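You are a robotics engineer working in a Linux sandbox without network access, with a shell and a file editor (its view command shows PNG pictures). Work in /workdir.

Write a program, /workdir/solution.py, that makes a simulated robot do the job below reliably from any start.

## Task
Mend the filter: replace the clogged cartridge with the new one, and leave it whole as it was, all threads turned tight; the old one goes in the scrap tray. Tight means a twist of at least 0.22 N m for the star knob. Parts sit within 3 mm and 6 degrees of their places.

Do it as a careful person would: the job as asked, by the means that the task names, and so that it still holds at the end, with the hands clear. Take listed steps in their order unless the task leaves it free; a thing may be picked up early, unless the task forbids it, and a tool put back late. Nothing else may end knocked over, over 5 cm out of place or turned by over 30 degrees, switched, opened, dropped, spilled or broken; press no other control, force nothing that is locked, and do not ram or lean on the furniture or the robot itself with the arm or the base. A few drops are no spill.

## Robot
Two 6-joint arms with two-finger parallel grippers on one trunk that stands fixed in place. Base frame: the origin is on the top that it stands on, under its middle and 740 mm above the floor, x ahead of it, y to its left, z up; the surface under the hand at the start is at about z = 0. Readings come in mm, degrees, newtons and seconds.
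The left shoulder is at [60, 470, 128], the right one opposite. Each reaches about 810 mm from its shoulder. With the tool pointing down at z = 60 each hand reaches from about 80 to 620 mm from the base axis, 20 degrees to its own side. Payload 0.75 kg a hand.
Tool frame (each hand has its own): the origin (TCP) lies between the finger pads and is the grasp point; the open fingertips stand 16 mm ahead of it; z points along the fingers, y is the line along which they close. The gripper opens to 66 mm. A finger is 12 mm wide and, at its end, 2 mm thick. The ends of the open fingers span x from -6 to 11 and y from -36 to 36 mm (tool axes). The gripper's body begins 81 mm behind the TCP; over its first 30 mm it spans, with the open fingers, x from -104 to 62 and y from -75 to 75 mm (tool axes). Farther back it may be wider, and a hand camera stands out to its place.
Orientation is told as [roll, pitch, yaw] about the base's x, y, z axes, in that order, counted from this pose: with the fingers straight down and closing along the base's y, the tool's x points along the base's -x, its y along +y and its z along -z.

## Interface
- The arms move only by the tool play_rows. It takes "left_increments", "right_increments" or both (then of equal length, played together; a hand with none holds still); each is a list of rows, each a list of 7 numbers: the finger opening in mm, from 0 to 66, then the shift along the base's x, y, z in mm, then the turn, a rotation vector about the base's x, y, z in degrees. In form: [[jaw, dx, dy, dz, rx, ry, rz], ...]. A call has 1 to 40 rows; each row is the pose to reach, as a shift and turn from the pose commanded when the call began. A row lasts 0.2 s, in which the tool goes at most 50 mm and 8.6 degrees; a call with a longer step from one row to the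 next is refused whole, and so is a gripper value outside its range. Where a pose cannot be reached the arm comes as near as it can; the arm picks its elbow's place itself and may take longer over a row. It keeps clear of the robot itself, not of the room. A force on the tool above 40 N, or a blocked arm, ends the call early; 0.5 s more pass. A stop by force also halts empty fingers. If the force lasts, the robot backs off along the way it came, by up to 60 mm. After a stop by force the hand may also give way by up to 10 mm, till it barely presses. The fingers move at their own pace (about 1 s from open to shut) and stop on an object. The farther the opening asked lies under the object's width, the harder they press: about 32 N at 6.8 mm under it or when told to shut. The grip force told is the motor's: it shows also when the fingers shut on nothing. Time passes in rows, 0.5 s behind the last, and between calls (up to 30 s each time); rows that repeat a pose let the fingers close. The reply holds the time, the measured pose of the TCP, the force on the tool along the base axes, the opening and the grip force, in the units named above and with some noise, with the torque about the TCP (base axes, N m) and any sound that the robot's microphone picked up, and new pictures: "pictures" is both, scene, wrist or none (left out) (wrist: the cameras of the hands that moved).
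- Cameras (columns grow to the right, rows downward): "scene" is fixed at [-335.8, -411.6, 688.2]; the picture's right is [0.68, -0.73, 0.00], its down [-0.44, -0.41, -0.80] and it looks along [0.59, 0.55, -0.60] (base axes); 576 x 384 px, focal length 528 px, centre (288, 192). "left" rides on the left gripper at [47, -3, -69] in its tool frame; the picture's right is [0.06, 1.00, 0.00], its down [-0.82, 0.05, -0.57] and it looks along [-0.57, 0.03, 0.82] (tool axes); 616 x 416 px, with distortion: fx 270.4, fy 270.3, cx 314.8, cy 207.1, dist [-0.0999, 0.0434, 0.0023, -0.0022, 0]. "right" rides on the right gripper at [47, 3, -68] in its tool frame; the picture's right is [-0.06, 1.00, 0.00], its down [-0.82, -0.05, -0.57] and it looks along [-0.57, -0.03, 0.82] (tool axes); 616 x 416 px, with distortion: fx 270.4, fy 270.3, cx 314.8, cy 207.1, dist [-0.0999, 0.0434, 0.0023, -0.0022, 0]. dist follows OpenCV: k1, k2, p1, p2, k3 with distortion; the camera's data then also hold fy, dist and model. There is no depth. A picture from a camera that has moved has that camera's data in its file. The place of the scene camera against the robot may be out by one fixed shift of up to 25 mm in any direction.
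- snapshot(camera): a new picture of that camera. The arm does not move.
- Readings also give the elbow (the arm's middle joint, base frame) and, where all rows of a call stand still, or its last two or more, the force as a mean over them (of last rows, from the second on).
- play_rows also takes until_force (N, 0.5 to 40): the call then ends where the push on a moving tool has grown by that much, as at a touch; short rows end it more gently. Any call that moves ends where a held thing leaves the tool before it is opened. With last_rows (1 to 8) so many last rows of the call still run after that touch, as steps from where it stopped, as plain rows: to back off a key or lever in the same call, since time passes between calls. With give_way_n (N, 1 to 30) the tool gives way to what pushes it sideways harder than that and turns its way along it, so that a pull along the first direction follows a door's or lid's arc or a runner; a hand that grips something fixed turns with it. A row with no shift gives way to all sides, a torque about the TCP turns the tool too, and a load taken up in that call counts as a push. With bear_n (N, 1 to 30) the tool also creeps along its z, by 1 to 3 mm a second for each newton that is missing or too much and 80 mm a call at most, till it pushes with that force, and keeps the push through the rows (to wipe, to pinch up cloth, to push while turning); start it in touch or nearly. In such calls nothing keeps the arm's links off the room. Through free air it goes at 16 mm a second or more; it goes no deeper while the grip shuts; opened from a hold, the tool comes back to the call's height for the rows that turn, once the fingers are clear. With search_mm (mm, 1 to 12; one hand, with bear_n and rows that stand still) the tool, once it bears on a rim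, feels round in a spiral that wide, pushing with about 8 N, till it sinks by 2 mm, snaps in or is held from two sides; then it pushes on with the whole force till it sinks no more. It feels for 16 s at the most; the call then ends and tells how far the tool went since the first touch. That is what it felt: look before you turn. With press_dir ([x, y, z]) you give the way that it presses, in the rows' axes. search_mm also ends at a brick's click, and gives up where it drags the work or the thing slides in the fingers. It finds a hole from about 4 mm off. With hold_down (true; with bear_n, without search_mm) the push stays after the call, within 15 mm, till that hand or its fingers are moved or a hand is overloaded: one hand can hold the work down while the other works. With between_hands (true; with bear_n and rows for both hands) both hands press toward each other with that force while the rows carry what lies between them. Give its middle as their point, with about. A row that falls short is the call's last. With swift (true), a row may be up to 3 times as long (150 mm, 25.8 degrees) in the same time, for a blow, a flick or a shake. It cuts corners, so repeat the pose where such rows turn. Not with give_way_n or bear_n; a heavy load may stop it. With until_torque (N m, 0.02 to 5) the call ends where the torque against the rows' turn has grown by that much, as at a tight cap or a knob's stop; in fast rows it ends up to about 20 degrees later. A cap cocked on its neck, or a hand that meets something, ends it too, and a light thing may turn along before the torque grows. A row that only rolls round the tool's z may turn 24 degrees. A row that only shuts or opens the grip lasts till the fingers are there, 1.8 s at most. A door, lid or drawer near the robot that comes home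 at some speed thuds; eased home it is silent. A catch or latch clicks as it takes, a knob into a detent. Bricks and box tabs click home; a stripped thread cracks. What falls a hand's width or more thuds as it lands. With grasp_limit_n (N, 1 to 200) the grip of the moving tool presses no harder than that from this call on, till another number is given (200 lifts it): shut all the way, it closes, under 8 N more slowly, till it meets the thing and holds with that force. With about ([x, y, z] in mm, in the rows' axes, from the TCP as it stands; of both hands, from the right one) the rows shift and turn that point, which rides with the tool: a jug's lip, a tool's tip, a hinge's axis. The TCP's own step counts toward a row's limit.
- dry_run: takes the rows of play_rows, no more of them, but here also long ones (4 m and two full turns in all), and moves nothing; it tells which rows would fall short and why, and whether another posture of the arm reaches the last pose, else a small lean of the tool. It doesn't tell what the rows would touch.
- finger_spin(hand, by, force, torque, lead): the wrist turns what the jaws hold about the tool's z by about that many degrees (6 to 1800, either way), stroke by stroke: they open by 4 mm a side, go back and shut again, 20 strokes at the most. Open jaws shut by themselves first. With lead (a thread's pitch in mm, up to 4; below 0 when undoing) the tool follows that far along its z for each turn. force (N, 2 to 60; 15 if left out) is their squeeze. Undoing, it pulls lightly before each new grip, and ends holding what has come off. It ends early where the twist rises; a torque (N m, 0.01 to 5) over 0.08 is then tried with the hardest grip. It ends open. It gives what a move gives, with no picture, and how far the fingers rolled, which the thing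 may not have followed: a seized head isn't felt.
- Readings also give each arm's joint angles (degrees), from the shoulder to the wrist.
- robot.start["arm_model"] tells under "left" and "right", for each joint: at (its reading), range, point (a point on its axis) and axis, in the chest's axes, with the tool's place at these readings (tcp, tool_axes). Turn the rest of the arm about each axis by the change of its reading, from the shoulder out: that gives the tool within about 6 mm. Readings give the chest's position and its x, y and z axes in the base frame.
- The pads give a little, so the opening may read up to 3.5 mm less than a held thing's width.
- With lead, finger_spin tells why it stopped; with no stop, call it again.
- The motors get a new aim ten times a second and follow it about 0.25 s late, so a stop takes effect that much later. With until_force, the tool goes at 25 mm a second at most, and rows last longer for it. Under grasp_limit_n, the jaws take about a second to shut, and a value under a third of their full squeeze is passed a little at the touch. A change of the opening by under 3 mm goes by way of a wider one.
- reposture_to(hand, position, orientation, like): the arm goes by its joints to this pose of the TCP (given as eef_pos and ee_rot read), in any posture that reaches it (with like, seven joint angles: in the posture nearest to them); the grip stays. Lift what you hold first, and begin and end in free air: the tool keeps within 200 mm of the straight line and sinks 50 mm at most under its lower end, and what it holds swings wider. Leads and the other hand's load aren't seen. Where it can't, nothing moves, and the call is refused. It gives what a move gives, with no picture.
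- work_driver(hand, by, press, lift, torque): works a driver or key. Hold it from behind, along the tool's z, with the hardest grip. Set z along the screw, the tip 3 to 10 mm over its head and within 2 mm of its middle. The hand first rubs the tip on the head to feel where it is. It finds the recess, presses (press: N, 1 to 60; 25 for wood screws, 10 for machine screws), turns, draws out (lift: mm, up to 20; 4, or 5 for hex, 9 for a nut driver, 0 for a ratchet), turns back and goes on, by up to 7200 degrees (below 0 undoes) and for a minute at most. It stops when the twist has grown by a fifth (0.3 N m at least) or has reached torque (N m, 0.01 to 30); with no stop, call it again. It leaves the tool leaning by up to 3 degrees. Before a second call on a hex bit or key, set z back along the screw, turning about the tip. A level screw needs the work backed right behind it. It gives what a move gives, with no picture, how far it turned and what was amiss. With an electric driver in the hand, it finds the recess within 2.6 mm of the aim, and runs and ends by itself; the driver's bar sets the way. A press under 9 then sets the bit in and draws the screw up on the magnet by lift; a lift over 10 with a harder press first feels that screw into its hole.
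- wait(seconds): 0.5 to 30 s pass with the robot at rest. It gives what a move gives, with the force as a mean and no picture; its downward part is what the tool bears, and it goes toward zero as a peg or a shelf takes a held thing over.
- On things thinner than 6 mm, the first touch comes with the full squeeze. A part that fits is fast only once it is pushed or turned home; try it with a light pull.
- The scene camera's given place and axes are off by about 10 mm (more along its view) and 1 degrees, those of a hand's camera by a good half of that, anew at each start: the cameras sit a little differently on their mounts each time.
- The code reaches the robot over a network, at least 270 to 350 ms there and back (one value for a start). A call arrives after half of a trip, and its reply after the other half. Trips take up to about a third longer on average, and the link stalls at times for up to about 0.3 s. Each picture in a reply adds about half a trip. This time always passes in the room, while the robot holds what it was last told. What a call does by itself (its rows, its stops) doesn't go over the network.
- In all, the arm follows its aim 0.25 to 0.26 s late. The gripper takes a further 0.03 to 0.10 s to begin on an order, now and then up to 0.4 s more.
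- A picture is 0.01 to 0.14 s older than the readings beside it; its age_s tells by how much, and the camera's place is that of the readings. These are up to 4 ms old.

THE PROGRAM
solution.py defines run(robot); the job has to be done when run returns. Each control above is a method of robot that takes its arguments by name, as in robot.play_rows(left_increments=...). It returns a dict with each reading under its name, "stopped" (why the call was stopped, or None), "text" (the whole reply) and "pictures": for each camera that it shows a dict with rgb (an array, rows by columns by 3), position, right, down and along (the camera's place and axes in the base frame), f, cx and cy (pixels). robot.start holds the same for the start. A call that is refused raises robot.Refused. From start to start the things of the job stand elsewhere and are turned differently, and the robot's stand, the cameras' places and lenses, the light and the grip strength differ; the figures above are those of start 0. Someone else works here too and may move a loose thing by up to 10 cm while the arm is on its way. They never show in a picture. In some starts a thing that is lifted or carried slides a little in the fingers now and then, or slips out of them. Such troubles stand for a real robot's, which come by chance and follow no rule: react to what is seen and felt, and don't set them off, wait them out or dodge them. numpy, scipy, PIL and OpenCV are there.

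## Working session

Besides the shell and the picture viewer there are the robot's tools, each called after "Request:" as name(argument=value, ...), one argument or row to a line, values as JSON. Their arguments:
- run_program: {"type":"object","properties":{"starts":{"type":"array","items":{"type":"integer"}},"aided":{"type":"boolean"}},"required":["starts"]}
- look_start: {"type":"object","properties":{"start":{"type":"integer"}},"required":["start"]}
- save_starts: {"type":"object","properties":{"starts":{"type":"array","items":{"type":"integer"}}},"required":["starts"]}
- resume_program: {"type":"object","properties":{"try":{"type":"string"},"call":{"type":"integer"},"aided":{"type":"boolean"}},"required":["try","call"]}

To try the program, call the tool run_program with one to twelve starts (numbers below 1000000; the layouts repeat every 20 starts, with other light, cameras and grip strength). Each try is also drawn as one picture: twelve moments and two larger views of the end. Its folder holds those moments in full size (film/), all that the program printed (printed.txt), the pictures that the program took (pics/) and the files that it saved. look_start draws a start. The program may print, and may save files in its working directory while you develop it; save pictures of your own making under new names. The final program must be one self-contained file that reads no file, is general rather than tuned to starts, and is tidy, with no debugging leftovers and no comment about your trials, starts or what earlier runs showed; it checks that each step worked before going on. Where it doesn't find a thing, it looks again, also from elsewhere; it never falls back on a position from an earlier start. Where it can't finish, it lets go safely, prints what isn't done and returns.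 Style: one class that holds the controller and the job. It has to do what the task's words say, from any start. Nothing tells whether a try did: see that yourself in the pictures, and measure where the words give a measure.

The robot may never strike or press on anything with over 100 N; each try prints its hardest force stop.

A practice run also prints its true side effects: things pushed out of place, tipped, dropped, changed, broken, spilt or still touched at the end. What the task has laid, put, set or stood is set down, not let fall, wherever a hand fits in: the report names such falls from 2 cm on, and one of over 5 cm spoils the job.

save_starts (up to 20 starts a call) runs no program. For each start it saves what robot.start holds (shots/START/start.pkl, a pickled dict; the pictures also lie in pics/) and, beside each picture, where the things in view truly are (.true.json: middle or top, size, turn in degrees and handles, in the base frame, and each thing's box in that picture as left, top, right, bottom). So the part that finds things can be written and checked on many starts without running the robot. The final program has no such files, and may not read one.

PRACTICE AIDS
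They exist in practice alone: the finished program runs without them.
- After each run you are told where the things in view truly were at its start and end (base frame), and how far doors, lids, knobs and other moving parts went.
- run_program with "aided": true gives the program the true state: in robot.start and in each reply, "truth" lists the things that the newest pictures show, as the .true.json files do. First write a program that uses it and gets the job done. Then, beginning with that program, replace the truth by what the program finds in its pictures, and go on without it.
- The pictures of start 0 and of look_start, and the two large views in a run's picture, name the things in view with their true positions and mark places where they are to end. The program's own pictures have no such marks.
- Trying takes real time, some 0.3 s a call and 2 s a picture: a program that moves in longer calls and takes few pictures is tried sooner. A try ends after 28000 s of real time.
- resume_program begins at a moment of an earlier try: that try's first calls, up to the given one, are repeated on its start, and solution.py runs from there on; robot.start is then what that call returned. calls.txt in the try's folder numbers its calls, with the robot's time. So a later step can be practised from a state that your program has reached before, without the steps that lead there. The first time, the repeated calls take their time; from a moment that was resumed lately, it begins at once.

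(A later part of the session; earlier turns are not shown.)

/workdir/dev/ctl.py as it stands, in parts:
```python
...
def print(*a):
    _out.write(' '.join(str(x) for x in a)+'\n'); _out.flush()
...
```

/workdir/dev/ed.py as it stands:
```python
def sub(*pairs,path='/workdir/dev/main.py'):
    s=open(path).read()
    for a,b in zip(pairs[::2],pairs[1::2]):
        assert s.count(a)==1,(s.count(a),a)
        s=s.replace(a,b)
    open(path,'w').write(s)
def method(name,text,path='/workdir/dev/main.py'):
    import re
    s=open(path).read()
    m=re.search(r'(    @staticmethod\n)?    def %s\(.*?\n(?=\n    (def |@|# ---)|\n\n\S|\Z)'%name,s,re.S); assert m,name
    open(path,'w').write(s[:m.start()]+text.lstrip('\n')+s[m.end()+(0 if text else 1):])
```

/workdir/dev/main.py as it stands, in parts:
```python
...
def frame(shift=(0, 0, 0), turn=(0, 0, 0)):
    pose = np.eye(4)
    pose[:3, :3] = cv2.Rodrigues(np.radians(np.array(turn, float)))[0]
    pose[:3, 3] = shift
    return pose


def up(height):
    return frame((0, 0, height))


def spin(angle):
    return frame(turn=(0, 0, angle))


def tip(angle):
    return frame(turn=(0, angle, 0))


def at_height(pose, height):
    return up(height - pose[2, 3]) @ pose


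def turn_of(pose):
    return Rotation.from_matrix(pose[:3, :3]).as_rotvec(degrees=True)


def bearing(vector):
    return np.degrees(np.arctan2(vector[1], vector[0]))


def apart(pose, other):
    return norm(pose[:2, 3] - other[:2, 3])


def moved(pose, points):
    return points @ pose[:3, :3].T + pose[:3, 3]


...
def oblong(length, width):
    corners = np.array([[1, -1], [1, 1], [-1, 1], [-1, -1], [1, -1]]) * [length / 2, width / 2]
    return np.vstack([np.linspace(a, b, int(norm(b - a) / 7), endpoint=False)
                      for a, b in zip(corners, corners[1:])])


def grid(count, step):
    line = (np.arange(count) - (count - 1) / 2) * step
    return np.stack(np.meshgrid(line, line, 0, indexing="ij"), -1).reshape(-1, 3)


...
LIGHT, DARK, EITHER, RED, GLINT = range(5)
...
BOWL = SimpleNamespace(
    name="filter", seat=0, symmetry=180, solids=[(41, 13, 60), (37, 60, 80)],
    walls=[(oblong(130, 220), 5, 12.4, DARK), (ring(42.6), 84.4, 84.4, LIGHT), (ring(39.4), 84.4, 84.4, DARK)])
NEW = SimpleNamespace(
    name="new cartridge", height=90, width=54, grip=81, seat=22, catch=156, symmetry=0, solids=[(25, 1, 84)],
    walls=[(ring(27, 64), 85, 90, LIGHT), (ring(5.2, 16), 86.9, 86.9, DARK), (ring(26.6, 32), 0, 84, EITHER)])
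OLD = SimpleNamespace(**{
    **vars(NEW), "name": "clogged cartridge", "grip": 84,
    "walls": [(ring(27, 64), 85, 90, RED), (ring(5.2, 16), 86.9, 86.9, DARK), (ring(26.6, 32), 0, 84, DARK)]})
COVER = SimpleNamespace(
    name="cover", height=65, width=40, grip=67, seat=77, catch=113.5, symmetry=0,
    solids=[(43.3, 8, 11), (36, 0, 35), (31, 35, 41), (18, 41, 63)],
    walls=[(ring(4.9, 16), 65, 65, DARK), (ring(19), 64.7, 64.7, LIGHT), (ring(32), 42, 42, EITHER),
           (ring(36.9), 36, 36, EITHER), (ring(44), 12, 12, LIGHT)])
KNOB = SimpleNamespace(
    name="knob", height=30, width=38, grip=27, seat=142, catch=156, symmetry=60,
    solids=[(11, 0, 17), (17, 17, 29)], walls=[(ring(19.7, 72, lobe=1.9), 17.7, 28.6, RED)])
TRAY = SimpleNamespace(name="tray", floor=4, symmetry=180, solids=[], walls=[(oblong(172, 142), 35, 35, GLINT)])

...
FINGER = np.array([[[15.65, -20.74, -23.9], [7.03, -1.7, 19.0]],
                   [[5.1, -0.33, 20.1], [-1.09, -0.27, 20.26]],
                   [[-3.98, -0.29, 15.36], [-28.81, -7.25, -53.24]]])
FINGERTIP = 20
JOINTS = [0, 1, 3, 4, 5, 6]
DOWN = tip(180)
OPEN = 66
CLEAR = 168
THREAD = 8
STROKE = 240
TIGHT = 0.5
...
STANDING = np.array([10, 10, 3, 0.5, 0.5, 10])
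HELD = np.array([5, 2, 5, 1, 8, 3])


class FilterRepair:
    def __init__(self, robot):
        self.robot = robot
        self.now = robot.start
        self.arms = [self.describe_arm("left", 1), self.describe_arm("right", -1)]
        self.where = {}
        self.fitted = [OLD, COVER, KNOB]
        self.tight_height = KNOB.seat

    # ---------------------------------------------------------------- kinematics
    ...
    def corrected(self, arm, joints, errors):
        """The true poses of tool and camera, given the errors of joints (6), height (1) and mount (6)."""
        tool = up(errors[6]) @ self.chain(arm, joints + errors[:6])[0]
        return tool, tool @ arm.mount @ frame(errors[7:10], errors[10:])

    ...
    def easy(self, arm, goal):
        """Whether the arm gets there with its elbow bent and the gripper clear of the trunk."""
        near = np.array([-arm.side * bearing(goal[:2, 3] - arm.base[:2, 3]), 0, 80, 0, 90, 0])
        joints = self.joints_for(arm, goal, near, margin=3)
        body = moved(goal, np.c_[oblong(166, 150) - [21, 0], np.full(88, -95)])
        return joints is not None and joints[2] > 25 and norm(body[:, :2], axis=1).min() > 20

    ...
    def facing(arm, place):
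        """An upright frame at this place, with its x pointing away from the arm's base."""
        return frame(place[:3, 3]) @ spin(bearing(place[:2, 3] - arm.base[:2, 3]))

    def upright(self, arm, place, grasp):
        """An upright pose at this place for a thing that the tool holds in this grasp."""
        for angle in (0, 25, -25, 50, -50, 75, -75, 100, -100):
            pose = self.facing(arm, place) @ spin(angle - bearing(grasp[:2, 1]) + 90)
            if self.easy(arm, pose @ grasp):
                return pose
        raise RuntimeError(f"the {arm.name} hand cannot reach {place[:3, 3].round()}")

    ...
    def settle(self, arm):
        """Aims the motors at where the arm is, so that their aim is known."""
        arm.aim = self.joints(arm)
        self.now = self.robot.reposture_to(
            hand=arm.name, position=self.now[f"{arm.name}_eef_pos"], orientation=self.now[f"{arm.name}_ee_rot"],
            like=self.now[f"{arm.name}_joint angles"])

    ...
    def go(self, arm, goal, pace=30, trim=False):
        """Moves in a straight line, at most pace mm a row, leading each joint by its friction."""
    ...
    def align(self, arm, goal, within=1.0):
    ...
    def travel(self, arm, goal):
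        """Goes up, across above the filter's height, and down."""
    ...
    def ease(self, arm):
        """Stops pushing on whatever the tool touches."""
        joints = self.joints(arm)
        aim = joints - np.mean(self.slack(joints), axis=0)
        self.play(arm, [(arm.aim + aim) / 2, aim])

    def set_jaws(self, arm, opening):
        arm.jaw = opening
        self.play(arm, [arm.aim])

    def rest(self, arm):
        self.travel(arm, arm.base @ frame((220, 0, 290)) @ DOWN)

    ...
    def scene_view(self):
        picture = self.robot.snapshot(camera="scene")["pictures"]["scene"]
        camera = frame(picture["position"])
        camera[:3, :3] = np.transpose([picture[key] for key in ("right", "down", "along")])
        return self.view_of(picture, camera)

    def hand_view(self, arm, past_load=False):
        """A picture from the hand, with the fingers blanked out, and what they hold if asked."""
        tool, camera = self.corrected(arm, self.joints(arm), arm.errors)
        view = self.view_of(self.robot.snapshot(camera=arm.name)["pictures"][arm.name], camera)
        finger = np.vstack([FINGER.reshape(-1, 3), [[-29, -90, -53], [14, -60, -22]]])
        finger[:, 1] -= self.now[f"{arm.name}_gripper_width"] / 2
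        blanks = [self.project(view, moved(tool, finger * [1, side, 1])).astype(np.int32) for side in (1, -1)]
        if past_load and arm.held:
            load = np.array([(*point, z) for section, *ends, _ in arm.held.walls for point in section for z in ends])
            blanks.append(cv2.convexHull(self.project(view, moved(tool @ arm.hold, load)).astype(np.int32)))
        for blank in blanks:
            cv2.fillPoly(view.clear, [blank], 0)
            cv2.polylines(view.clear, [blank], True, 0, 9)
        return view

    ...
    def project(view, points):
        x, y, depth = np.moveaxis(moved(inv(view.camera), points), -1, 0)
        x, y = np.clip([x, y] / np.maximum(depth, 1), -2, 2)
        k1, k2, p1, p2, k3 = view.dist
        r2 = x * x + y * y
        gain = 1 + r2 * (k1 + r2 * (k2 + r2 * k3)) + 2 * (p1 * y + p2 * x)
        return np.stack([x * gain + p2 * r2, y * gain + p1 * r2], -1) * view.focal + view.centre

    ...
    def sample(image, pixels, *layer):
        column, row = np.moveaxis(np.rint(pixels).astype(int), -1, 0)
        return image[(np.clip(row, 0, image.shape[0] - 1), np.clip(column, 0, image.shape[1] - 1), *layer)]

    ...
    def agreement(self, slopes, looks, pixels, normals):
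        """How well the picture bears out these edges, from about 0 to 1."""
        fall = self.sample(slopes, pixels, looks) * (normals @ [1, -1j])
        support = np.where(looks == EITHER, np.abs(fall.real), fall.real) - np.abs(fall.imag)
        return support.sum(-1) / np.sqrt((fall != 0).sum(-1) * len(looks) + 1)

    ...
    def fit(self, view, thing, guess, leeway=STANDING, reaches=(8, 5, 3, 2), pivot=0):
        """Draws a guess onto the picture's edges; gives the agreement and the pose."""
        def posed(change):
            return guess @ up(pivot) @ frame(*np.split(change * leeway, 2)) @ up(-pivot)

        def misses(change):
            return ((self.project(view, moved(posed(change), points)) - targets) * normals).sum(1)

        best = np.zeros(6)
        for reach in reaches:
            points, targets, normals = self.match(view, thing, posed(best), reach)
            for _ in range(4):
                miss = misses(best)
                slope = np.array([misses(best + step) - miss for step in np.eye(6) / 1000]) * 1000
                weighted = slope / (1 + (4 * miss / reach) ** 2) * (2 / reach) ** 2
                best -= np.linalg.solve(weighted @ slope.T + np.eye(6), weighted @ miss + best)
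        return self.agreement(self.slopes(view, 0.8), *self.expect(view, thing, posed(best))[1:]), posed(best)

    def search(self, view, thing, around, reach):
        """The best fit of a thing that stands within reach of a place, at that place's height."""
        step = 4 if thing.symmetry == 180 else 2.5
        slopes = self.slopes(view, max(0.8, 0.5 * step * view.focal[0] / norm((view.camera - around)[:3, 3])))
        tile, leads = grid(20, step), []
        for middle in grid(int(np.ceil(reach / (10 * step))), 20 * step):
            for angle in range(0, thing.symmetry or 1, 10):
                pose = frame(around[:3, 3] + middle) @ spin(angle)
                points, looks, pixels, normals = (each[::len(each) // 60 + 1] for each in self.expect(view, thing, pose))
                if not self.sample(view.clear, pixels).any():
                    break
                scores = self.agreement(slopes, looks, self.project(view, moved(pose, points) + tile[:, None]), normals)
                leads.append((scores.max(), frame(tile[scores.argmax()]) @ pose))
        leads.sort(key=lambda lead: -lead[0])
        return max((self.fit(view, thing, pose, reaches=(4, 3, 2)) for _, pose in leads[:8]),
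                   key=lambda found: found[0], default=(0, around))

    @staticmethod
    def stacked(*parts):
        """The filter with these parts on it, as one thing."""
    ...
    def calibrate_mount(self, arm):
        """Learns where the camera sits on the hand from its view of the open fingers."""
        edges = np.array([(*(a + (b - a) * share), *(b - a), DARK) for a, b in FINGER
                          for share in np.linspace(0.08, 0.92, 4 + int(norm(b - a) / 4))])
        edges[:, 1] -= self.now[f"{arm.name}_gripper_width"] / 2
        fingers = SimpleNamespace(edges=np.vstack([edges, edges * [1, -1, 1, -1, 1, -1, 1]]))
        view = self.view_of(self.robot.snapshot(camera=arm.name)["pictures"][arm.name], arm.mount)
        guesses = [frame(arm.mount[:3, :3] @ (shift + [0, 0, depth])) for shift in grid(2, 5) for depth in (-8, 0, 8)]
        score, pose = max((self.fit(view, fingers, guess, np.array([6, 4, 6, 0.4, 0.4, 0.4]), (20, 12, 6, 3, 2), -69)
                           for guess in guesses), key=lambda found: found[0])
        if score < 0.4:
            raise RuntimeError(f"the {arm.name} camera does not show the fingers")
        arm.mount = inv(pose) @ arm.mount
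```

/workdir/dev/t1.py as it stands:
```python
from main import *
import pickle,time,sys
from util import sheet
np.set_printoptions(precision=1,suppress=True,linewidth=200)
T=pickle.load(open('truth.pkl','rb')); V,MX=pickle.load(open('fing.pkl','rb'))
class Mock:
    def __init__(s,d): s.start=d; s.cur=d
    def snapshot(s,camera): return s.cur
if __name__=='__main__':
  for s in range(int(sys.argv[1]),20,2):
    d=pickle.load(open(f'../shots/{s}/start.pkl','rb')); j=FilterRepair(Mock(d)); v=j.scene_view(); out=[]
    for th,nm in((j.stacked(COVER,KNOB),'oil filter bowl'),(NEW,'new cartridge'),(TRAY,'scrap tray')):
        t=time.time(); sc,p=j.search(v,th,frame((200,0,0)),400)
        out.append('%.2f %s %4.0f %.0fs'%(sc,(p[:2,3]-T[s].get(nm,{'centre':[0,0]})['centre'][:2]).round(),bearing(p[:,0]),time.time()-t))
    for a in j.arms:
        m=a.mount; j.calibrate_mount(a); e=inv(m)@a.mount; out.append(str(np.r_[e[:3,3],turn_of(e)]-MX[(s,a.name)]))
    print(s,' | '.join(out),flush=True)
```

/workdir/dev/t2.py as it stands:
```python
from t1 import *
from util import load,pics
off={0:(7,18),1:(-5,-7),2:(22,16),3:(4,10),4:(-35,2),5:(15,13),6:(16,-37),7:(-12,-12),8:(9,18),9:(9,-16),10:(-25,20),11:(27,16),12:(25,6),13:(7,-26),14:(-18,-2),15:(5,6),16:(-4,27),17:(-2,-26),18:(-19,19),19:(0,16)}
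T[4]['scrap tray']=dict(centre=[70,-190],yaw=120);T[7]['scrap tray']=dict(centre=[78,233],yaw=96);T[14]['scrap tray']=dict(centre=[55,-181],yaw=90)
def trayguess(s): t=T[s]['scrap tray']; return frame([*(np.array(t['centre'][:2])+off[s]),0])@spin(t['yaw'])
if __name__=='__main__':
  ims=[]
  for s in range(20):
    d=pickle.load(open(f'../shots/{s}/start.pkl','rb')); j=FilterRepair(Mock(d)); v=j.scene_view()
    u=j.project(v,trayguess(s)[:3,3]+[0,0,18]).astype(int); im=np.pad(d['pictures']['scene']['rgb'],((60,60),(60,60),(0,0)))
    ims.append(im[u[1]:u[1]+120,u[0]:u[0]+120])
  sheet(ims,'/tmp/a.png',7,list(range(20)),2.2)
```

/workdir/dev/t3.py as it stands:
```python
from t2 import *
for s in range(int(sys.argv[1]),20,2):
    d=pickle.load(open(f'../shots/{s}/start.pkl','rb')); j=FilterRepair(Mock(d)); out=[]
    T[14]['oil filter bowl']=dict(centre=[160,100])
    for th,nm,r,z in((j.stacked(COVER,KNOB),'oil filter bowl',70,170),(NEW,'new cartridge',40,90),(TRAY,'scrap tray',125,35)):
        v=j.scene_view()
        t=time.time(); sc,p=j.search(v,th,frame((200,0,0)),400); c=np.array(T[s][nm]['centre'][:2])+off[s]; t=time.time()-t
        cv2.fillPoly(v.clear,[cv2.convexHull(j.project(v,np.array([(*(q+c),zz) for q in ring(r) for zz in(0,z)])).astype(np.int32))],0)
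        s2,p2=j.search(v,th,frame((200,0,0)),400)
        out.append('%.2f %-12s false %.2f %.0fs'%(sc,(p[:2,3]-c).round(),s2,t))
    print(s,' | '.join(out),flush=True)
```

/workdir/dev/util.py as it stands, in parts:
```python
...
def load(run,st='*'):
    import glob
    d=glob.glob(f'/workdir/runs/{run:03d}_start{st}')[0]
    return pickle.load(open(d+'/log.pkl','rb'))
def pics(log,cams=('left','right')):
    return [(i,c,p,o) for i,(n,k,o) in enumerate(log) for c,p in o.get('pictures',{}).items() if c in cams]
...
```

```bash
cd /workdir/dev && python - <<'EOF'
from ed import *
method('slopes','''
    @staticmethod
    def slopes(view, blur):
        """The ways in which the layers fall off, as complex numbers that near 1 in size on a plain edge."""
        down, right = np.gradient(view.layers, axis=(0, 1))
        sharp = -(right + 1j * down)
        fall = ndimage.gaussian_filter(sharp, (blur, blur, 0))
        fall[..., GLINT] = np.sqrt(ndimage.gaussian_filter(sharp[..., GLINT] ** 2, blur + 0.5))
        return fall / (np.abs(fall) + 1.5 / blur) * view.clear[..., None]
''')
sub('support = np.where(looks == EITHER,','support = np.where((looks == EITHER) | (looks == GLINT),','oblong(172, 142), 35','oblong(170, 140), 35')
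EOF
sed -i 's/for th,nm,r,z in((j.stacked(COVER,KNOB).*/for th,nm,r,z in((TRAY,"scrap tray",125,35),(SimpleNamespace(**{**vars(TRAY),"walls":TRAY.walls+[(oblong(168,138),2,33,DARK)]}),"scrap tray",125,35)):/' t3.py
export OMP_NUM_THREADS=1 OPENBLAS_NUM_THREADS=1; python t3.py 0 > /tmp/o0 & python t3.py 1 > /tmp/o1; wait; sort -n /tmp/o0 /tmp/o1
```

```text
0 0.42 [ 321. -378.] false 0.42 3s | 0.40 [-329. -193.] false 0.40 4s
1 0.44 [-1.  7.]    false 0.34 3s | 0.39 [-1.  4.]    false 0.26 4s
2 0.52 [9. 8.]      false 0.29 3s | 0.54 [4. 6.]      false 0.33 4s
3 0.45 [-14. -13.]  false 0.29 3s | 0.39 [-16. -11.]  false 0.19 4s
4 0.44 [  2. -19.]  false 0.43 3s | 0.27 [ 520. -128.] false 0.27 4s
5 0.50 [ 0. -5.]    false 0.36 3s | 0.43 [ 3. -6.]    false 0.20 4s
6 0.42 [ 5. 15.]    false 0.32 4s | 0.33 [ -12. -255.] false 0.33 5s
7 0.51 [1. 1.]      false 0.35 4s | 0.48 [-0.  1.]    false 0.28 5s
8 0.47 [-13. -13.]  false 0.39 4s | 0.43 [-14. -19.]  false 0.22 5s
9 0.62 [-4.  3.]    false 0.29 4s | 0.46 [-11.  -1.]  false 0.25 5s
10 0.56 [-4.  3.]    false 0.31 3s | 0.52 [-3.  4.]    false 0.38 4s
11 0.52 [-12.   1.]  false 0.33 3s | 0.36 [-13.   1.]  false 0.33 4s
12 0.41 [ 1. -1.]    false 0.32 3s | 0.33 [ 2. -0.]    false 0.30 4s
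13 0.59 [7. 6.]      false 0.45 3s | 0.46 [10.  9.]    false 0.33 4s
14 0.50 [10.  2.]    false 0.32 3s | 0.37 [10.  1.]    false 0.36 4s
15 0.49 [3. 3.]      false 0.40 3s | 0.46 [4. 1.]      false 0.25 4s
16 0.49 [-14.  15.]  false 0.37 3s | 0.48 [-9. -7.]    false 0.19 3s
17 0.47 [-6. -9.]    false 0.33 3s | 0.56 [-4. -9.]    false 0.26 3s
18 0.39 [ 191. -402.] false 0.39 3s | 0.34 [1. 4.]      false 0.32 3s
19 0.46 [-3. -0.]    false 0.41 3s | 0.44 [-7.  0.]    false 0.27 4s
```

```bash
cd /workdir/dev && cat >> main.py <<'EOF'

    def sight_filter(self, view):
        """Fits the closed filter in a view whose camera may be out by some degrees."""
        place = self.where[BOWL.name]
        knob = self.search(view, KNOB, place @ up(KNOB.seat), 100)[1]
        middle = KNOB.seat + 23
        guesses = [frame(knob[:3, 3] + [0, 0, 23], tilt) @ spin(bearing(place[:, 0])) @ up(-middle) for tilt in grid(3, 4)]
        return self.best_fit(view, self.stacked(COVER, KNOB), guesses, LOOSE, (14, 10, 6, 3, 2), middle)

    def learn_errors(self, arm, sightings):
        """Fits the arm's errors and the filter's place to the sightings; gives each one's misfit."""
        def place(values):
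            return frame((*values[13:15], 0)) @ spin(values[15])

        def misfits(values):
            gaps = [inv(place(values) @ up(140)) @ self.corrected(arm, joints, values[:13])[1] @ seen @ up(140)
                    for joints, seen in sightings]
            return np.array([np.r_[gap[:3, 3] / 0.3, turn_of(gap) / 0.15] for gap in gaps])

        known = self.where[BOWL.name]
        values = np.r_[arm.errors, known[:2, 3], bearing(known[:, 0])]
        values = least_squares(lambda values: np.r_[misfits(values).ravel(), values[:13] / ARM_ERRORS], values).x
        arm.errors, self.where[BOWL.name] = values[:13], place(values)
        return norm(misfits(values), axis=1)

    def calibrate(self, arm, tour):
        """Learns the arm's errors from views of the closed filter."""
        for attempt in range(3):
            sightings = []
            for back, height, lean, roll in tour:
                self.travel(arm, self.lookout(arm, self.where[BOWL.name], back, height, lean, roll + 15 * attempt))
                view = self.hand_view(arm)
                score, pose = self.sight_filter(view)
                if score > FOUND:
                    sightings.append((self.joints(arm), inv(view.camera) @ pose))
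                    if self.learn_errors(arm, sightings).max() > 6:
                        sightings = sightings[-1:]
                        self.learn_errors(arm, sightings)
                elif not sightings:
                    break
            if len(sightings) >= max(3, len(tour) - 1):
                return
        raise RuntimeError(f"the {arm.name} camera does not make out the filter")

    # ---------------------------------------------------------------- finding things

    def lookout(self, arm, place, back, height, lean=0, roll=0):
        """A pose of the tool so far before a place and so high above the table."""
        distance = apart(place, arm.base)
        ahead = np.clip(distance - back, 170, 505 - max(0, height - 205) / 2) - distance
        return self.facing(arm, at_height(place, 0)) @ frame((ahead, 0, height)) @ tip(-lean) @ spin(roll) @ DOWN

    def leads(self, arm, thing):
        """Places at which to look for a thing, the likeliest first."""
        side = frame((190, 260 * arm.side, 0))
        known = self.where.get(thing.name)
        if known is not None:
            yield known
        score, pose = self.search(self.scene_view(), thing, side, 230 if thing is TRAY else 400)
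        if score > FOUND:
            yield pose
        places = [arm.base @ spin(-arm.side * angle) @ frame((radius, 0, 0))
                  for radius, angles in ((230, (-10, 30, 70)), (380, (0, 35, 70)), (520, (25, 50, 70))) for angle in angles]
        yield from sorted(places, key=lambda place: apart(place, side if known is None else known))

    def find(self, arm, thing):
        """Looks for a thing on the table till it shows where it was just seen."""
        back, height = (60, 300) if thing is TRAY else (10, 205) if thing.name == BOWL.name else (45, 205)
        for count, place in enumerate(self.leads(arm, thing)):
            for look in range(3):
                afar = count > 0 and look == 0
                self.travel(arm, self.lookout(arm, place, *((60, 300) if afar else (back, height))))
                score, pose = self.search(self.hand_view(arm), thing, at_height(place, 0), 200 if afar else 120)
                if score < FOUND:
                    break
                self.where[thing.name] = pose
                if apart(pose, place) < 12 and not afar:
                    return pose
                place = pose
        raise LookupError(f"the {thing.name} is not to be found")

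    def locate_rod(self, view, parts):
        """Refines the filter's place by its plate and rim, which are one piece with the rod."""
        rigid = self.stacked(*parts)
        rigid.walls = BOWL.walls[:1] if COVER in parts else BOWL.walls
        score, pose = self.fit(view, rigid, level(self.where[BOWL.name]), STEADY, (4, 3, 2), ROD)
        self.where[BOWL.name] = level(pose @ up(ROD)) @ up(-ROD)
        return score

    def find_filter(self, arm, parts):
        """Finds the filter with these parts in it, and gives a view of it from above."""
        self.find(arm, self.stacked(*parts))
        view = self.hand_view(arm)
        self.locate_rod(view, parts)
        return view

    def in_filter(self, arm, part):
        """Looks whether the part sits on the filter's rod."""
        view = self.find_filter(arm, [COVER] if part is KNOB else [])
        seat = self.where[BOWL.name] @ up(part.seat + THREAD / 2 * (part is KNOB))
        score, pose = self.search(view, part, seat, 10)
        there = score > FOUND and apart(pose, seat) < 4 and abs((pose - seat)[2, 3]) < (7 if part is KNOB else 3)
        if there:
            self.where[part.name] = pose
            self.locate_rod(view, [COVER, KNOB] if part is KNOB else [part])
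        return there

    def map_room(self, arm):
        """Notes how much bare table there is round the places before the resting arm."""
        view = self.hand_view(arm)
        cells = grid(161, 4) + arm.base[:3, 3] + [250, 0, 0]
        pixels = self.project(view, cells)
        bare = np.abs(self.sample(self.slopes(view, 2), pixels, LIGHT)) < 0.78
        room = 4 * ndimage.distance_transform_edt(np.pad(bare.reshape(161, 161), 1))[1:-1, 1:-1].ravel()
        radius = norm(cells - arm.base[:3, 3], axis=1)
        usable = (self.sample(view.clear, pixels) > 0) & (radius > 225) & (radius < 285) & (np.abs(cells[:, 1]) < 550)
        arm.room = cells[usable], room[usable]

    def free_spot(self, arm):
        """The place with the most room for putting down what the hand holds."""
        if arm.held in (KNOB, COVER) and not self.near_filter(NEW):
            score, pose = self.search(self.scene_view(), NEW, at_height(self.where[NEW.name], 0), 125)
            if score > 0.5:
                self.where[NEW.name] = pose
        cells, room = arm.room
        room = np.minimum(room, 150)
        for name, pose in self.where.items():
            if name != arm.held.name:
                keep_off = {KNOB.name: -40, COVER.name: -30, BOWL.name: 120, TRAY.name: 110}.get(name, 60)
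                room = np.minimum(room, norm(cells[:, :2] - pose[:2, 3], axis=1) - keep_off)
        return frame(cells[np.argmax(room - 0.1 * np.abs(cells[:, 1]))])

    def near_filter(self, part):
        return apart(self.where[part.name], self.where[BOWL.name]) < 60

    # ---------------------------------------------------------------- handling parts

    def grasp_for(self, arm, part):
        """The tool's pose on the part, leaning as little as lifting it over the rod allows."""
        for lean in (0,) if part is KNOB else range(0, 45, 5):
            grasp = up(part.grip - 8) @ tip(-lean) @ up(8) @ DOWN
            if self.easy(arm, self.facing(arm, self.where[BOWL.name]) @ frame((6, 0, CLEAR)) @ grasp):
                return grasp
        raise LookupError(f"the filter is out of the {arm.name} hand's reach")

    def grip_pose(self, arm, part, roll):
        """The part's pose, turned so that its y is the line along which the fingers are to close."""
        place = self.where[part.name]
        pose = (self.facing(arm, place) if roll else self.upright(arm, place, self.grasp_for(arm, part))) @ spin(roll)
        if part.symmetry:
            off = bearing((inv(pose) @ place)[:, 0])
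            pose = pose @ spin(off - part.symmetry * round(off / part.symmetry))
        return pose

    def look_again(self, arm, part):
        score, pose = self.search(self.hand_view(arm), part, self.where[part.name], 10)
        if score < FOUND or apart(pose, self.where[part.name]) > 8:
            raise RuntimeError("it is not where it was")
        self.where[part.name] = pose

    def approach(self, arm, part, roll=0):
        """Brings the open fingers down round the part."""
        grasp = self.grasp_for(arm, part)
        arm.jaw = OPEN
        self.travel(arm, up(part.height - part.grip + FINGERTIP + 15) @ self.grip_pose(arm, part, roll) @ grasp)
        self.look_again(arm, part)
        goal = self.grip_pose(arm, part, roll) @ grasp
        self.align(arm, at_height(goal, self.pose(arm)[2, 3]), within=2)
        self.go(arm, goal, pace=8)

    def close_on(self, arm, part, roll=0):
        """Centres the open fingers on the part and shuts them."""
        self.look_again(arm, part)
        pose = self.grip_pose(arm, part, roll)
        self.align(arm, pose @ self.grasp_for(arm, part), within=1.2)
        self.set_jaws(arm, 0)
        self.check_width(arm, part)
        arm.hold = inv(self.pose(arm)) @ pose

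    def has(self, arm, part):
        return -6 < self.now[f"{arm.name}_gripper_width"] - part.width < 6

    def check_width(self, arm, part):
        if not self.has(arm, part):
            raise RuntimeError("it is not between the fingers")

    def check_hold(self, arm):
        """Measures how the held part sits in the fingers, and gives its pose."""
        part, tool = arm.held, self.pose(arm)
        self.check_width(arm, part)
        view, pivot = self.hand_view(arm), part.grip - 8
        score, pose = self.fit(view, part, tool @ arm.hold, HELD, pivot=pivot)
        if score < 0.6:
            slides = [tool @ arm.hold @ frame((across, 0, pivot - down)) @ tip(angle) @ up(-pivot)
                      for across in (0, -5, 5) for down in (0, -5, 5, 10) for angle in (0, -12, 12, -25, 25)]
            score, pose = self.best_fit(view, part, slides, HELD, pivot=pivot)
        if score < FOUND:
            raise RuntimeError("it sits badly in the fingers")
        arm.hold = inv(tool) @ pose
        return pose

    def carrying(self, arm, place):
        """The tool's pose that has the held part upright at this place."""
        return self.upright(arm, place, inv(arm.hold)) @ inv(arm.hold)

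    def pick_up(self, arm, part):
        """Takes the part from the filter or from the table, and lifts it clear."""
        fitted = self.near_filter(part) and self.in_filter(arm, part)
        if not fitted:
            self.find(arm, part)
        if fitted and part is KNOB:
            self.unscrew(arm)
        else:
            self.approach(arm, part)
            self.close_on(arm, part)
        arm.held = part
        self.lift(arm, pace=8 if fitted else 20)
        self.check_hold(arm)

    def lift(self, arm, pace):
        self.go(arm, at_height(self.pose(arm) @ arm.hold, CLEAR) @ inv(arm.hold), pace)

    def set_down(self, arm, place, above):
        """Lowers the held part till it stands at this place, lets go and draws back."""
        self.go(arm, self.carrying(arm, up(above) @ place), pace=10)
        part, height = arm.held, self.check_hold(arm)[2, 3]
        goal = self.carrying(arm, place)
        for offset in np.r_[np.arange(2, height - place[2, 3], 7)[::-1], -3, -6, -9]:
            self.go(arm, up(offset) @ goal, pace=5)
            short = self.pose(arm)[2, 3] - goal[2, 3] - offset
            if short > 4 or offset < 0 and (short > 2 or self.now[f"{arm.name}_contact_force"][2] > 7):
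                break
        if abs(offset + short) > 5 and abs((self.check_hold(arm) - place)[2, 3]) > 5:
            raise RuntimeError("it does not come down where it should")
        self.where[part.name] = place
        self.let_go(arm, part)

    def let_go(self, arm, part):
        self.ease(arm)
        arm.held = None
        self.set_jaws(arm, min(OPEN, part.width + 20))
        self.go(arm, up(40) @ self.pose(arm), pace=12)
        self.set_jaws(arm, OPEN)

    def slip_over_rod(self, arm):
        """Touches the rod with the held part, each time where its hole is then likeliest, till it goes on."""
        part, rod = arm.held, self.where[BOWL.name]
        offsets = grid(49, 0.25)
        odds = (1 + norm(offsets, axis=1) ** 2) ** -2
        for _ in range(10):
            best = offsets[ndimage.gaussian_filter(odds.reshape(49, 49), 2.5).argmax()]
            goal = self.carrying(arm, frame(best) @ rod @ up(part.catch + 5))
            self.go(arm, goal, pace=8)
            self.align(arm, goal, within=0.5)
            self.go(arm, up(-11) @ goal, pace=5)
            foot = (self.check_hold(arm) - rod)[:3, 3]
            if foot[2] < part.catch - 3.3:
                if norm(foot[:2]) > 5:
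                    break
                return frame((*foot[:2] / 2, 0)) @ rod
            odds *= 1 - 0.85 * np.exp(-(norm((offsets - foot)[:, :2], axis=1) / part.play) ** 2)
        raise RuntimeError("it does not go over the rod")

    # ---------------------------------------------------------------- the knob's thread

    def regrip(self, arm, turned):
        self.set_jaws(arm, KNOB.width + 18)
        self.roll(arm, -turned)

    def knob_rise(self):
        """How far the knob, as last seen, stands above its seat."""
        return (self.where[KNOB.name] - self.where[BOWL.name])[2, 3] - KNOB.seat

    def twist(self, arm):
        return self.now[f"{arm.name}_wrist_torque"][2]

    def unscrew(self, arm):
        """Turns the knob off its thread and ends holding it."""
        self.approach(arm, KNOB, -STROKE / 2)
        strokes_at_top = 0
        for _ in range(18):
            self.close_on(arm, KNOB, -STROKE / 2)
            self.roll(arm, STROKE)
            strokes_at_top += self.knob_rise() > THREAD - 1
            if strokes_at_top >= 2:
                start = self.pose(arm)
                self.go(arm, up(5) @ start, pace=3)
                if (self.pose(arm) - start)[2, 3] > 2 and self.now[f"{arm.name}_contact_force"][2] > -10:
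                    return
                self.ease(arm)
            self.regrip(arm, STROKE)
        raise RuntimeError("it does not come off its thread")

    def tighten(self, arm):
        """Runs the knob down its thread, the last of the way in short steps, till it is tight."""
        self.approach(arm, KNOB, STROKE / 2)
        for _ in range(18):
            self.close_on(arm, KNOB, STROKE / 2)
            if self.knob_rise() > THREAD - 0.7:
                self.go(arm, up(-2) @ self.pose(arm))
            step = STROKE if self.knob_rise() > 1.6 else 12
            for _ in range(STROKE // step):
                self.roll(arm, -step, until_torque=TIGHT)
                if self.twist(arm) > TIGHT:
                    self.now = self.robot.wait(seconds=1)
                if self.twist(arm) > TIGHT:
                    self.let_go(arm, KNOB)
                    return
            self.regrip(arm, -STROKE)
        raise RuntimeError("it does not get tight")

    # ---------------------------------------------------------------- the job

    def park(self, arm, part):
        if not arm.held:
            self.pick_up(arm, part)
        spot = self.free_spot(arm)
        self.travel(arm, self.carrying(arm, up(105) @ spot))
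        self.set_down(arm, spot, above=20)

    def scrap(self, arm, part):
        tray = self.find(arm, TRAY)
        self.pick_up(arm, part)
        self.travel(arm, self.carrying(arm, at_height(tray, 105)))
        self.set_down(arm, at_height(level(tray), TRAY.floor), above=48)
        standing = self.find(arm, part)
        if np.any(np.abs((inv(self.find(arm, TRAY)) @ standing)[:2, 3]) > [70, 55]):
            raise RuntimeError("it is not in the tray")

    def install(self, arm, part):
        if not self.in_filter(arm, part):
            self.pick_up(arm, part)
            self.travel(arm, self.carrying(arm, self.where[BOWL.name] @ up(CLEAR)))
            self.check_hold(arm)
            if self.locate_rod(self.hand_view(arm, past_load=True), [COVER] if part is KNOB else []) < 0.15:
                raise RuntimeError("the filter is not where it was")
            self.set_down(arm, self.slip_over_rod(arm) @ up(part.seat + THREAD * (part is KNOB)), above=12 * (part is not KNOB))
            if not self.in_filter(arm, part):
                raise RuntimeError("it does not sit in its place")
        if part is KNOB:
            self.tighten(arm)
            if not self.in_filter(arm, KNOB) or self.knob_rise() > 2:
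                self.pick_up(arm, KNOB)
                raise RuntimeError("it jams before it is down")

    def recover(self, arm):
        """Gets the hand empty and up, putting down whatever it still holds."""
        if arm.held:
            self.set_jaws(arm, 0)
            self.where[arm.held.name] = self.pose(arm)
            if self.has(arm, arm.held):
                self.lift(arm, pace=8)
                self.park(arm, arm.held)
            arm.held = None
        self.ease(arm)
        self.set_jaws(arm, OPEN)
        self.go(arm, at_height(self.pose(arm), max(self.pose(arm)[2, 3], 205)), pace=12)

    def persist(self, step, arm, part):
        for attempt in range(6):
            try:
                if attempt:
                    self.recover(arm)
                return step(arm, part)
            except RuntimeError as trouble:
                print(f"{part.name}: {trouble}")
        raise LookupError(f"the {part.name} went wrong time and again")

    def survey(self):
        """Finds the things and calibrates the arms; gives the arm by the new cartridge, then the other."""
        views = [self.scene_view()]
        for arm in self.arms:
            self.settle(arm)
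            self.rest(arm)
            self.calibrate_mount(arm)
        views.append(self.scene_view())
        for thing in (self.stacked(COVER, KNOB), NEW):
            self.where[thing.name] = max((self.search(view, thing, frame((200, 0, 0)), 400 if thing is NEW else 240)
                                          for view in views), key=lambda found: found[0])[1]
        seen = self.where[BOWL.name]
        fitter, helper = sorted(self.arms, key=lambda arm: apart(arm.base, self.where[NEW.name]))
        for arm, tour in ((helper, TOUR[:3]), (fitter, TOUR)):
            self.calibrate(arm, tour)
            self.rest(arm)
            self.map_room(arm)
        self.scene_shift = (self.where[BOWL.name] - seen)[:3, 3]
        self.where.update({part.name: self.where[BOWL.name] for part in (OLD, COVER, KNOB)})
        self.find(fitter, NEW)
        return fitter, helper

    def run(self):
        to_do = ["take off the knob", "take off the cover", "put the clogged cartridge in the tray",
                 "fit the new cartridge", "refit the cover", "tighten the knob"]
        try:
            fitter, helper = self.survey()
            for step, arm, part in ((self.park, fitter, KNOB), (self.park, fitter, COVER), (self.scrap, helper, OLD),
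                                    (self.install, fitter, NEW), (self.install, fitter, COVER),
                                    (self.install, fitter, KNOB)):
                self.rest(helper if arm is fitter else fitter)
                self.persist(step, arm, part)
                print("Done:", to_do.pop(0))
        except (RuntimeError, LookupError, self.robot.Refused) as trouble:
            print(f"Stopped: {trouble}. Not done: {', '.join(to_do)}.")
        for arm in self.arms:
            try:
                self.recover(arm)
                self.rest(arm)
            except (RuntimeError, self.robot.Refused) as trouble:
                print(f"The {arm.name} hand is not clear: {trouble}.")


def run(robot):
    FilterRepair(robot).run()
EOF
python - <<'EOF'
from ed import *
sub('''def apart(pose, other):''','''def level(pose):
    return frame(pose[:3, 3]) @ spin(bearing(pose[:, 0]))


def apart(pose, other):''',
'''HELD = np.array([5, 2, 5, 1, 8, 3])
''','''HELD = np.array([5, 2, 5, 1, 8, 3])
LOOSE = np.array([15, 15, 15, 4, 4, 8])
STEADY = np.array([2, 2, 0.7, 0.15, 0.15, 1])

# The likely size of an arm's errors: joints (6), height (1) and the camera's mount (6).
ARM_ERRORS = np.array([1.5, 1, 1.5, 4, 2, 4, 8, 0.7, 0.7, 1.2, 0.3, 0.3, 0.3])

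# Views for calibration: (back from the filter, height, lean, roll).
TOUR = [(100, 230, 0, 0), (170, 300, 0, 0), (140, 165, 15, 0), (10, 205, 0, 80), (10, 205, 0, -80), (0, 205, 0, 0)]
''','FINGERTIP = 20\n','FINGERTIP = 20\nROD = 156\n',
'''        self.fitted = [OLD, COVER, KNOB]
        self.tight_height = KNOB.seat
''','''        self.scene_shift = np.zeros(3)
''','camera = frame(picture["position"])','camera = frame(picture["position"] + self.scene_shift)',
'catch=156, symmetry=0,','catch=156, play=2.5, symmetry=0,','catch=113.5,','catch=113.5, play=1.2,','catch=156, symmetry=60','catch=156, play=1.2, symmetry=60',
'''        return max((self.fit(view, thing, pose, reaches=(4, 3, 2)) for _, pose in leads[:8]),
                   key=lambda found: found[0], default=(0, around))
''','''        return self.best_fit(view, thing, [around] + [pose for _, pose in leads[:8]], STANDING, (6, 4, 3, 2))
''','''    def search(self''','''    def best_fit(self, view, thing, guesses, *options, **named):
        return max((self.fit(view, thing, guess, *options, **named) for guess in guesses), key=lambda found: found[0])

    def search(self''',
'''        score, pose = max((self.fit(view, fingers, guess, np.array([6, 4, 6, 0.4, 0.4, 0.4]), (20, 12, 6, 3, 2), -69)
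                           for guess in guesses), key=lambda found: found[0])
''','''        score, pose = self.best_fit(view, fingers, guesses, np.array([6, 4, 6, 0.4, 0.4, 0.4]), (20, 12, 6, 3, 2), -69)
''','self.agreement(self.slopes(view, 0.8),','self.agreement(view.slopes,','[around] + [pose','[level(around)] + [pose')
method('view_of','''
    def view_of(self, picture, camera, blanks=()):
        """A picture made ready for fitting, without what lies behind the blanks, which are polygons in space."""
        rgb = cv2.GaussianBlur(picture["rgb"].astype(np.float32), (0, 0), 0.7)
        grey, red = rgb.mean(2), (rgb[..., 0] - rgb[..., 1:].max(2)) / 2
        glint = cv2.morphologyEx(grey, cv2.MORPH_TOPHAT, np.ones((5, 5), np.uint8))
        view = SimpleNamespace(
            camera=camera, focal=np.array([picture["f"], picture.get("fy", picture["f"])]),
            centre=np.array([picture["cx"], picture["cy"]]), dist=picture.get("dist", np.zeros(5)),
            layers=np.dstack([grey, -grey, grey, red, glint]), clear=np.pad(np.ones_like(grey, np.uint8)[6:, 6:], 3))
        for blank in blanks:
            polygon = [self.project(view, blank).astype(np.int32)]
            cv2.fillPoly(view.clear, polygon, 0)
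            cv2.polylines(view.clear, polygon, True, 0, 9)
        view.slopes = self.slopes(view, 0.8)
        return view
''')
method('hand_view','''
    def hand_view(self, arm, past_load=False):
        """A picture from the hand, with the fingers blanked out, and what they hold if asked."""
        tool, camera = self.corrected(arm, self.joints(arm), arm.errors)
        finger = np.vstack([FINGER.reshape(-1, 3), [[-29, -90, -53], [14, -60, -20]]])
        finger[:, 1] -= self.now[f"{arm.name}_gripper_width"] / 2
        blanks = [moved(tool, finger * [1, side, 1]) for side in (1, -1)]
        if past_load:
            blanks += [moved(tool @ arm.hold, np.insert(section, 2, z, axis=1))
                       for section, bottom, top, _ in arm.held.walls for z in np.linspace(bottom, top, 8)]
        return self.view_of(self.robot.snapshot(camera=arm.name)["pictures"][arm.name], camera, blanks)
''')
EOF
cat > t4.py <<'EOF'
from t1 import *
from util import load,pics
np.set_printoptions(precision=2)
E=[];ims=[]
for st in [(0,3,6),(9,14,11)][int(sys.argv[1])]:
    log=load(3,st); m=Mock(log[0][2]); j=FilterRepair(m); c=[t for t in log[0][2]['truth'] if t['name']=='star knob'][0]['centre'][:2]
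    for a in j.arms:
        m.cur=j.now=log[0][2]; j.calibrate_mount(a); j.where['filter']=frame([c[0]+20,c[1]-20,0]); S=[];sc=[]
        for i,h,p,o in pics(log)[2:]:
            if h!=a.name or o[h+'_gripper_width']<20: continue
            m.cur=j.now=o; v=j.hand_view(a); s,pose=j.sight_filter(v); sc.append(s)
            if s>.3: S.append((j.joints(a),inv(v.camera)@pose)); mf=j.learn_errors(a,S)
        print(st,a.name,'score',np.array(sc),'\n   misfit',mf.round(1),'\n   err',a.errors,j.where['filter'][:2,3]-c,flush=True)
        E.append((st,a.name,a.mount,a.errors,S,j.where['filter']))
pickle.dump(E,open(f'cal{sys.argv[1]}.pkl','wb'))
EOF
export OMP_NUM_THREADS=1 OPENBLAS_NUM_THREADS=1; python t4.py 0 > /tmp/o0 & time python t4.py 1 > /tmp/o1; wait; cat /tmp/o0 /tmp/o1
```

```text
0 left score [0.53 0.36 0.54 0.52 0.53 0.55 0.55 0.42 0.5  0.61 0.58 0.49] 
   misfit [ 2.6 12.   2.7  1.   1.4  2.4  2.7  2.4  2.7  1.9  1.7  2.9] 
   err [ 0.   -0.25 -0.65  3.19  0.67  1.08 -1.54  0.83 -0.16 -1.97  0.   -0.21 -0.3 ] [-8.5  -5.03]
0 right score [0.56 0.59 0.56 0.72 0.61 0.62 0.54 0.5  0.57 0.55 0.6  0.5 ] 
   misfit [0.8 0.6 1.2 1.1 1.2 1.1 2.1 1.6 2.7 1.4 1.8 1.1] 
   err [-0.    0.   -0.13  5.31  0.79  3.01  0.56 -0.18  0.51 -1.99  0.07  0.01  0.06] [-14.32   9.74]
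3 left score [0.54 0.57 0.65 0.62 0.61 0.54 0.5  0.46 0.52 0.63 0.55 0.46] 
   misfit [1.9 1.5 2.2 3.4 2.1 1.9 2.2 2.6 3.1 3.9 2.9 3.6] 
   err [-0.   -0.   -0.39 -2.94 -0.62 -0.15 -0.64  1.02  1.18 -2.32  0.27 -0.28 -0.35] [10.49  4.57]
3 right score [0.56 0.54 0.56 0.7  0.58 0.65 0.58 0.55 0.55 0.55 0.66 0.52] 
   misfit [1.6 1.6 2.4 2.1 1.2 1.  2.3 1.6 2.5 1.9 2.3 2. ] 
   err [-0.   -0.08 -0.48  0.81  0.37  0.26  0.18 -0.73  0.53 -1.97  0.11  0.22  0.29] [-1.91  1.01]
6 left score [0.5  0.39 0.51 0.57 0.52 0.56 0.46 0.35 0.43 0.57 0.54 0.48] 
   misfit [2.2 1.7 2.3 2.6 0.9 1.6 1.7 2.  2.9 2.2 2.8 2. ] 
   err [-0.    0.49 -0.   -2.93  0.26 -3.02  0.48 -0.47  1.04 -2.24  0.26  0.11  0.19] [7.23 6.25]
6 right score [0.53 0.54 0.57 0.64 0.58 0.59 0.48 0.43 0.52 0.45 0.6  0.49] 
   misfit [2.1 1.7 2.6 1.8 2.2 1.4 2.7 2.  2.4 2.1 3.8 2. ] 
   err [-0.    0.15 -0.27 -0.78 -0.35 -2.81  0.06 -0.23  1.17 -2.4   0.22  0.1   0.1 ] [ 3.72 -1.42]
9 left score [0.55 0.47 0.57 0.55 0.53 0.55 0.51 0.45 0.53 0.57 0.53 0.47] 
   misfit [2.  1.5 1.8 2.  1.1 2.4 2.4 1.5 2.5 2.9 2.6 2.1] 
   err [-0.   -0.08 -0.67 -1.14 -0.29  4.21 -1.55  1.06  1.9  -2.92  0.58 -0.34 -0.46] [6.44 2.15]
9 right score [0.61 0.59 0.53 0.62 0.6  0.62 0.56 0.48 0.56 0.59 0.59 0.57] 
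   misfit [1.3 1.5 2.6 2.8 2.2 1.7 1.9 2.6 2.6 2.9 3.8 1.9] 
   err [-0.   -0.24 -0.3   1.27  1.44 -5.32 -0.36 -0.83  1.01 -2.07  0.18  0.28  0.29] [-7.35  1.72]
14 left score [ 0.6   0.58  0.6   0.68  0.59  0.65  0.52  0.52 -0.    0.61  0.63  0.54] 
   misfit [1.  0.6 0.7 1.8 1.1 0.9 1.6 2.4 2.5 1.6 1.3] 
   err [-0.    0.1  -0.37  2.77  1.05 -2.06  0.96  0.27  0.21 -1.48  0.17 -0.1  -0.11] [-7.84 -3.72]
14 right score [0.46 0.32 0.5  0.56 0.49 0.61 0.57 0.43 0.52 0.61 0.54 0.48] 
   misfit [2.1 3.6 3.2 4.1 1.5 1.8 1.4 2.2 2.3 3.6 2.7 3.3] 
   err [ 0.    0.98 -0.65 -2.38  1.34 -0.93 -0.47  0.65  1.89 -3.2   0.23 -0.18 -0.26] [ 5.92 -2.98]
11 left score [0.52 0.53 0.66 0.57 0.55 0.53 0.48 0.39 0.05 0.54 0.52 0.46] 
   misfit [0.8 1.2 1.3 2.2 1.7 2.5 2.6 3.7 2.4 3.5 1.4] 
   err [-0.   -0.11 -0.55  4.31  1.12  1.84 -1.62  0.3   0.54 -1.93  0.16 -0.09 -0.13] [-13.14  -5.23]
11 right score [0.57 0.57 0.58 0.73 0.6  0.67 0.6  0.55 0.59 0.58 0.65 0.52] 
   misfit [1.9 0.8 3.2 2.9 1.5 1.1 2.6 1.9 3.  2.5 2.7 2.8] 
   err [-0.   -0.29 -0.59  2.7   0.17  1.19 -0.3  -0.88  0.77 -1.93  0.22  0.3   0.39] [-5.99  3.7 ]
real	1m20.258s
user	2m24.053s
sys	0m1.514s
```

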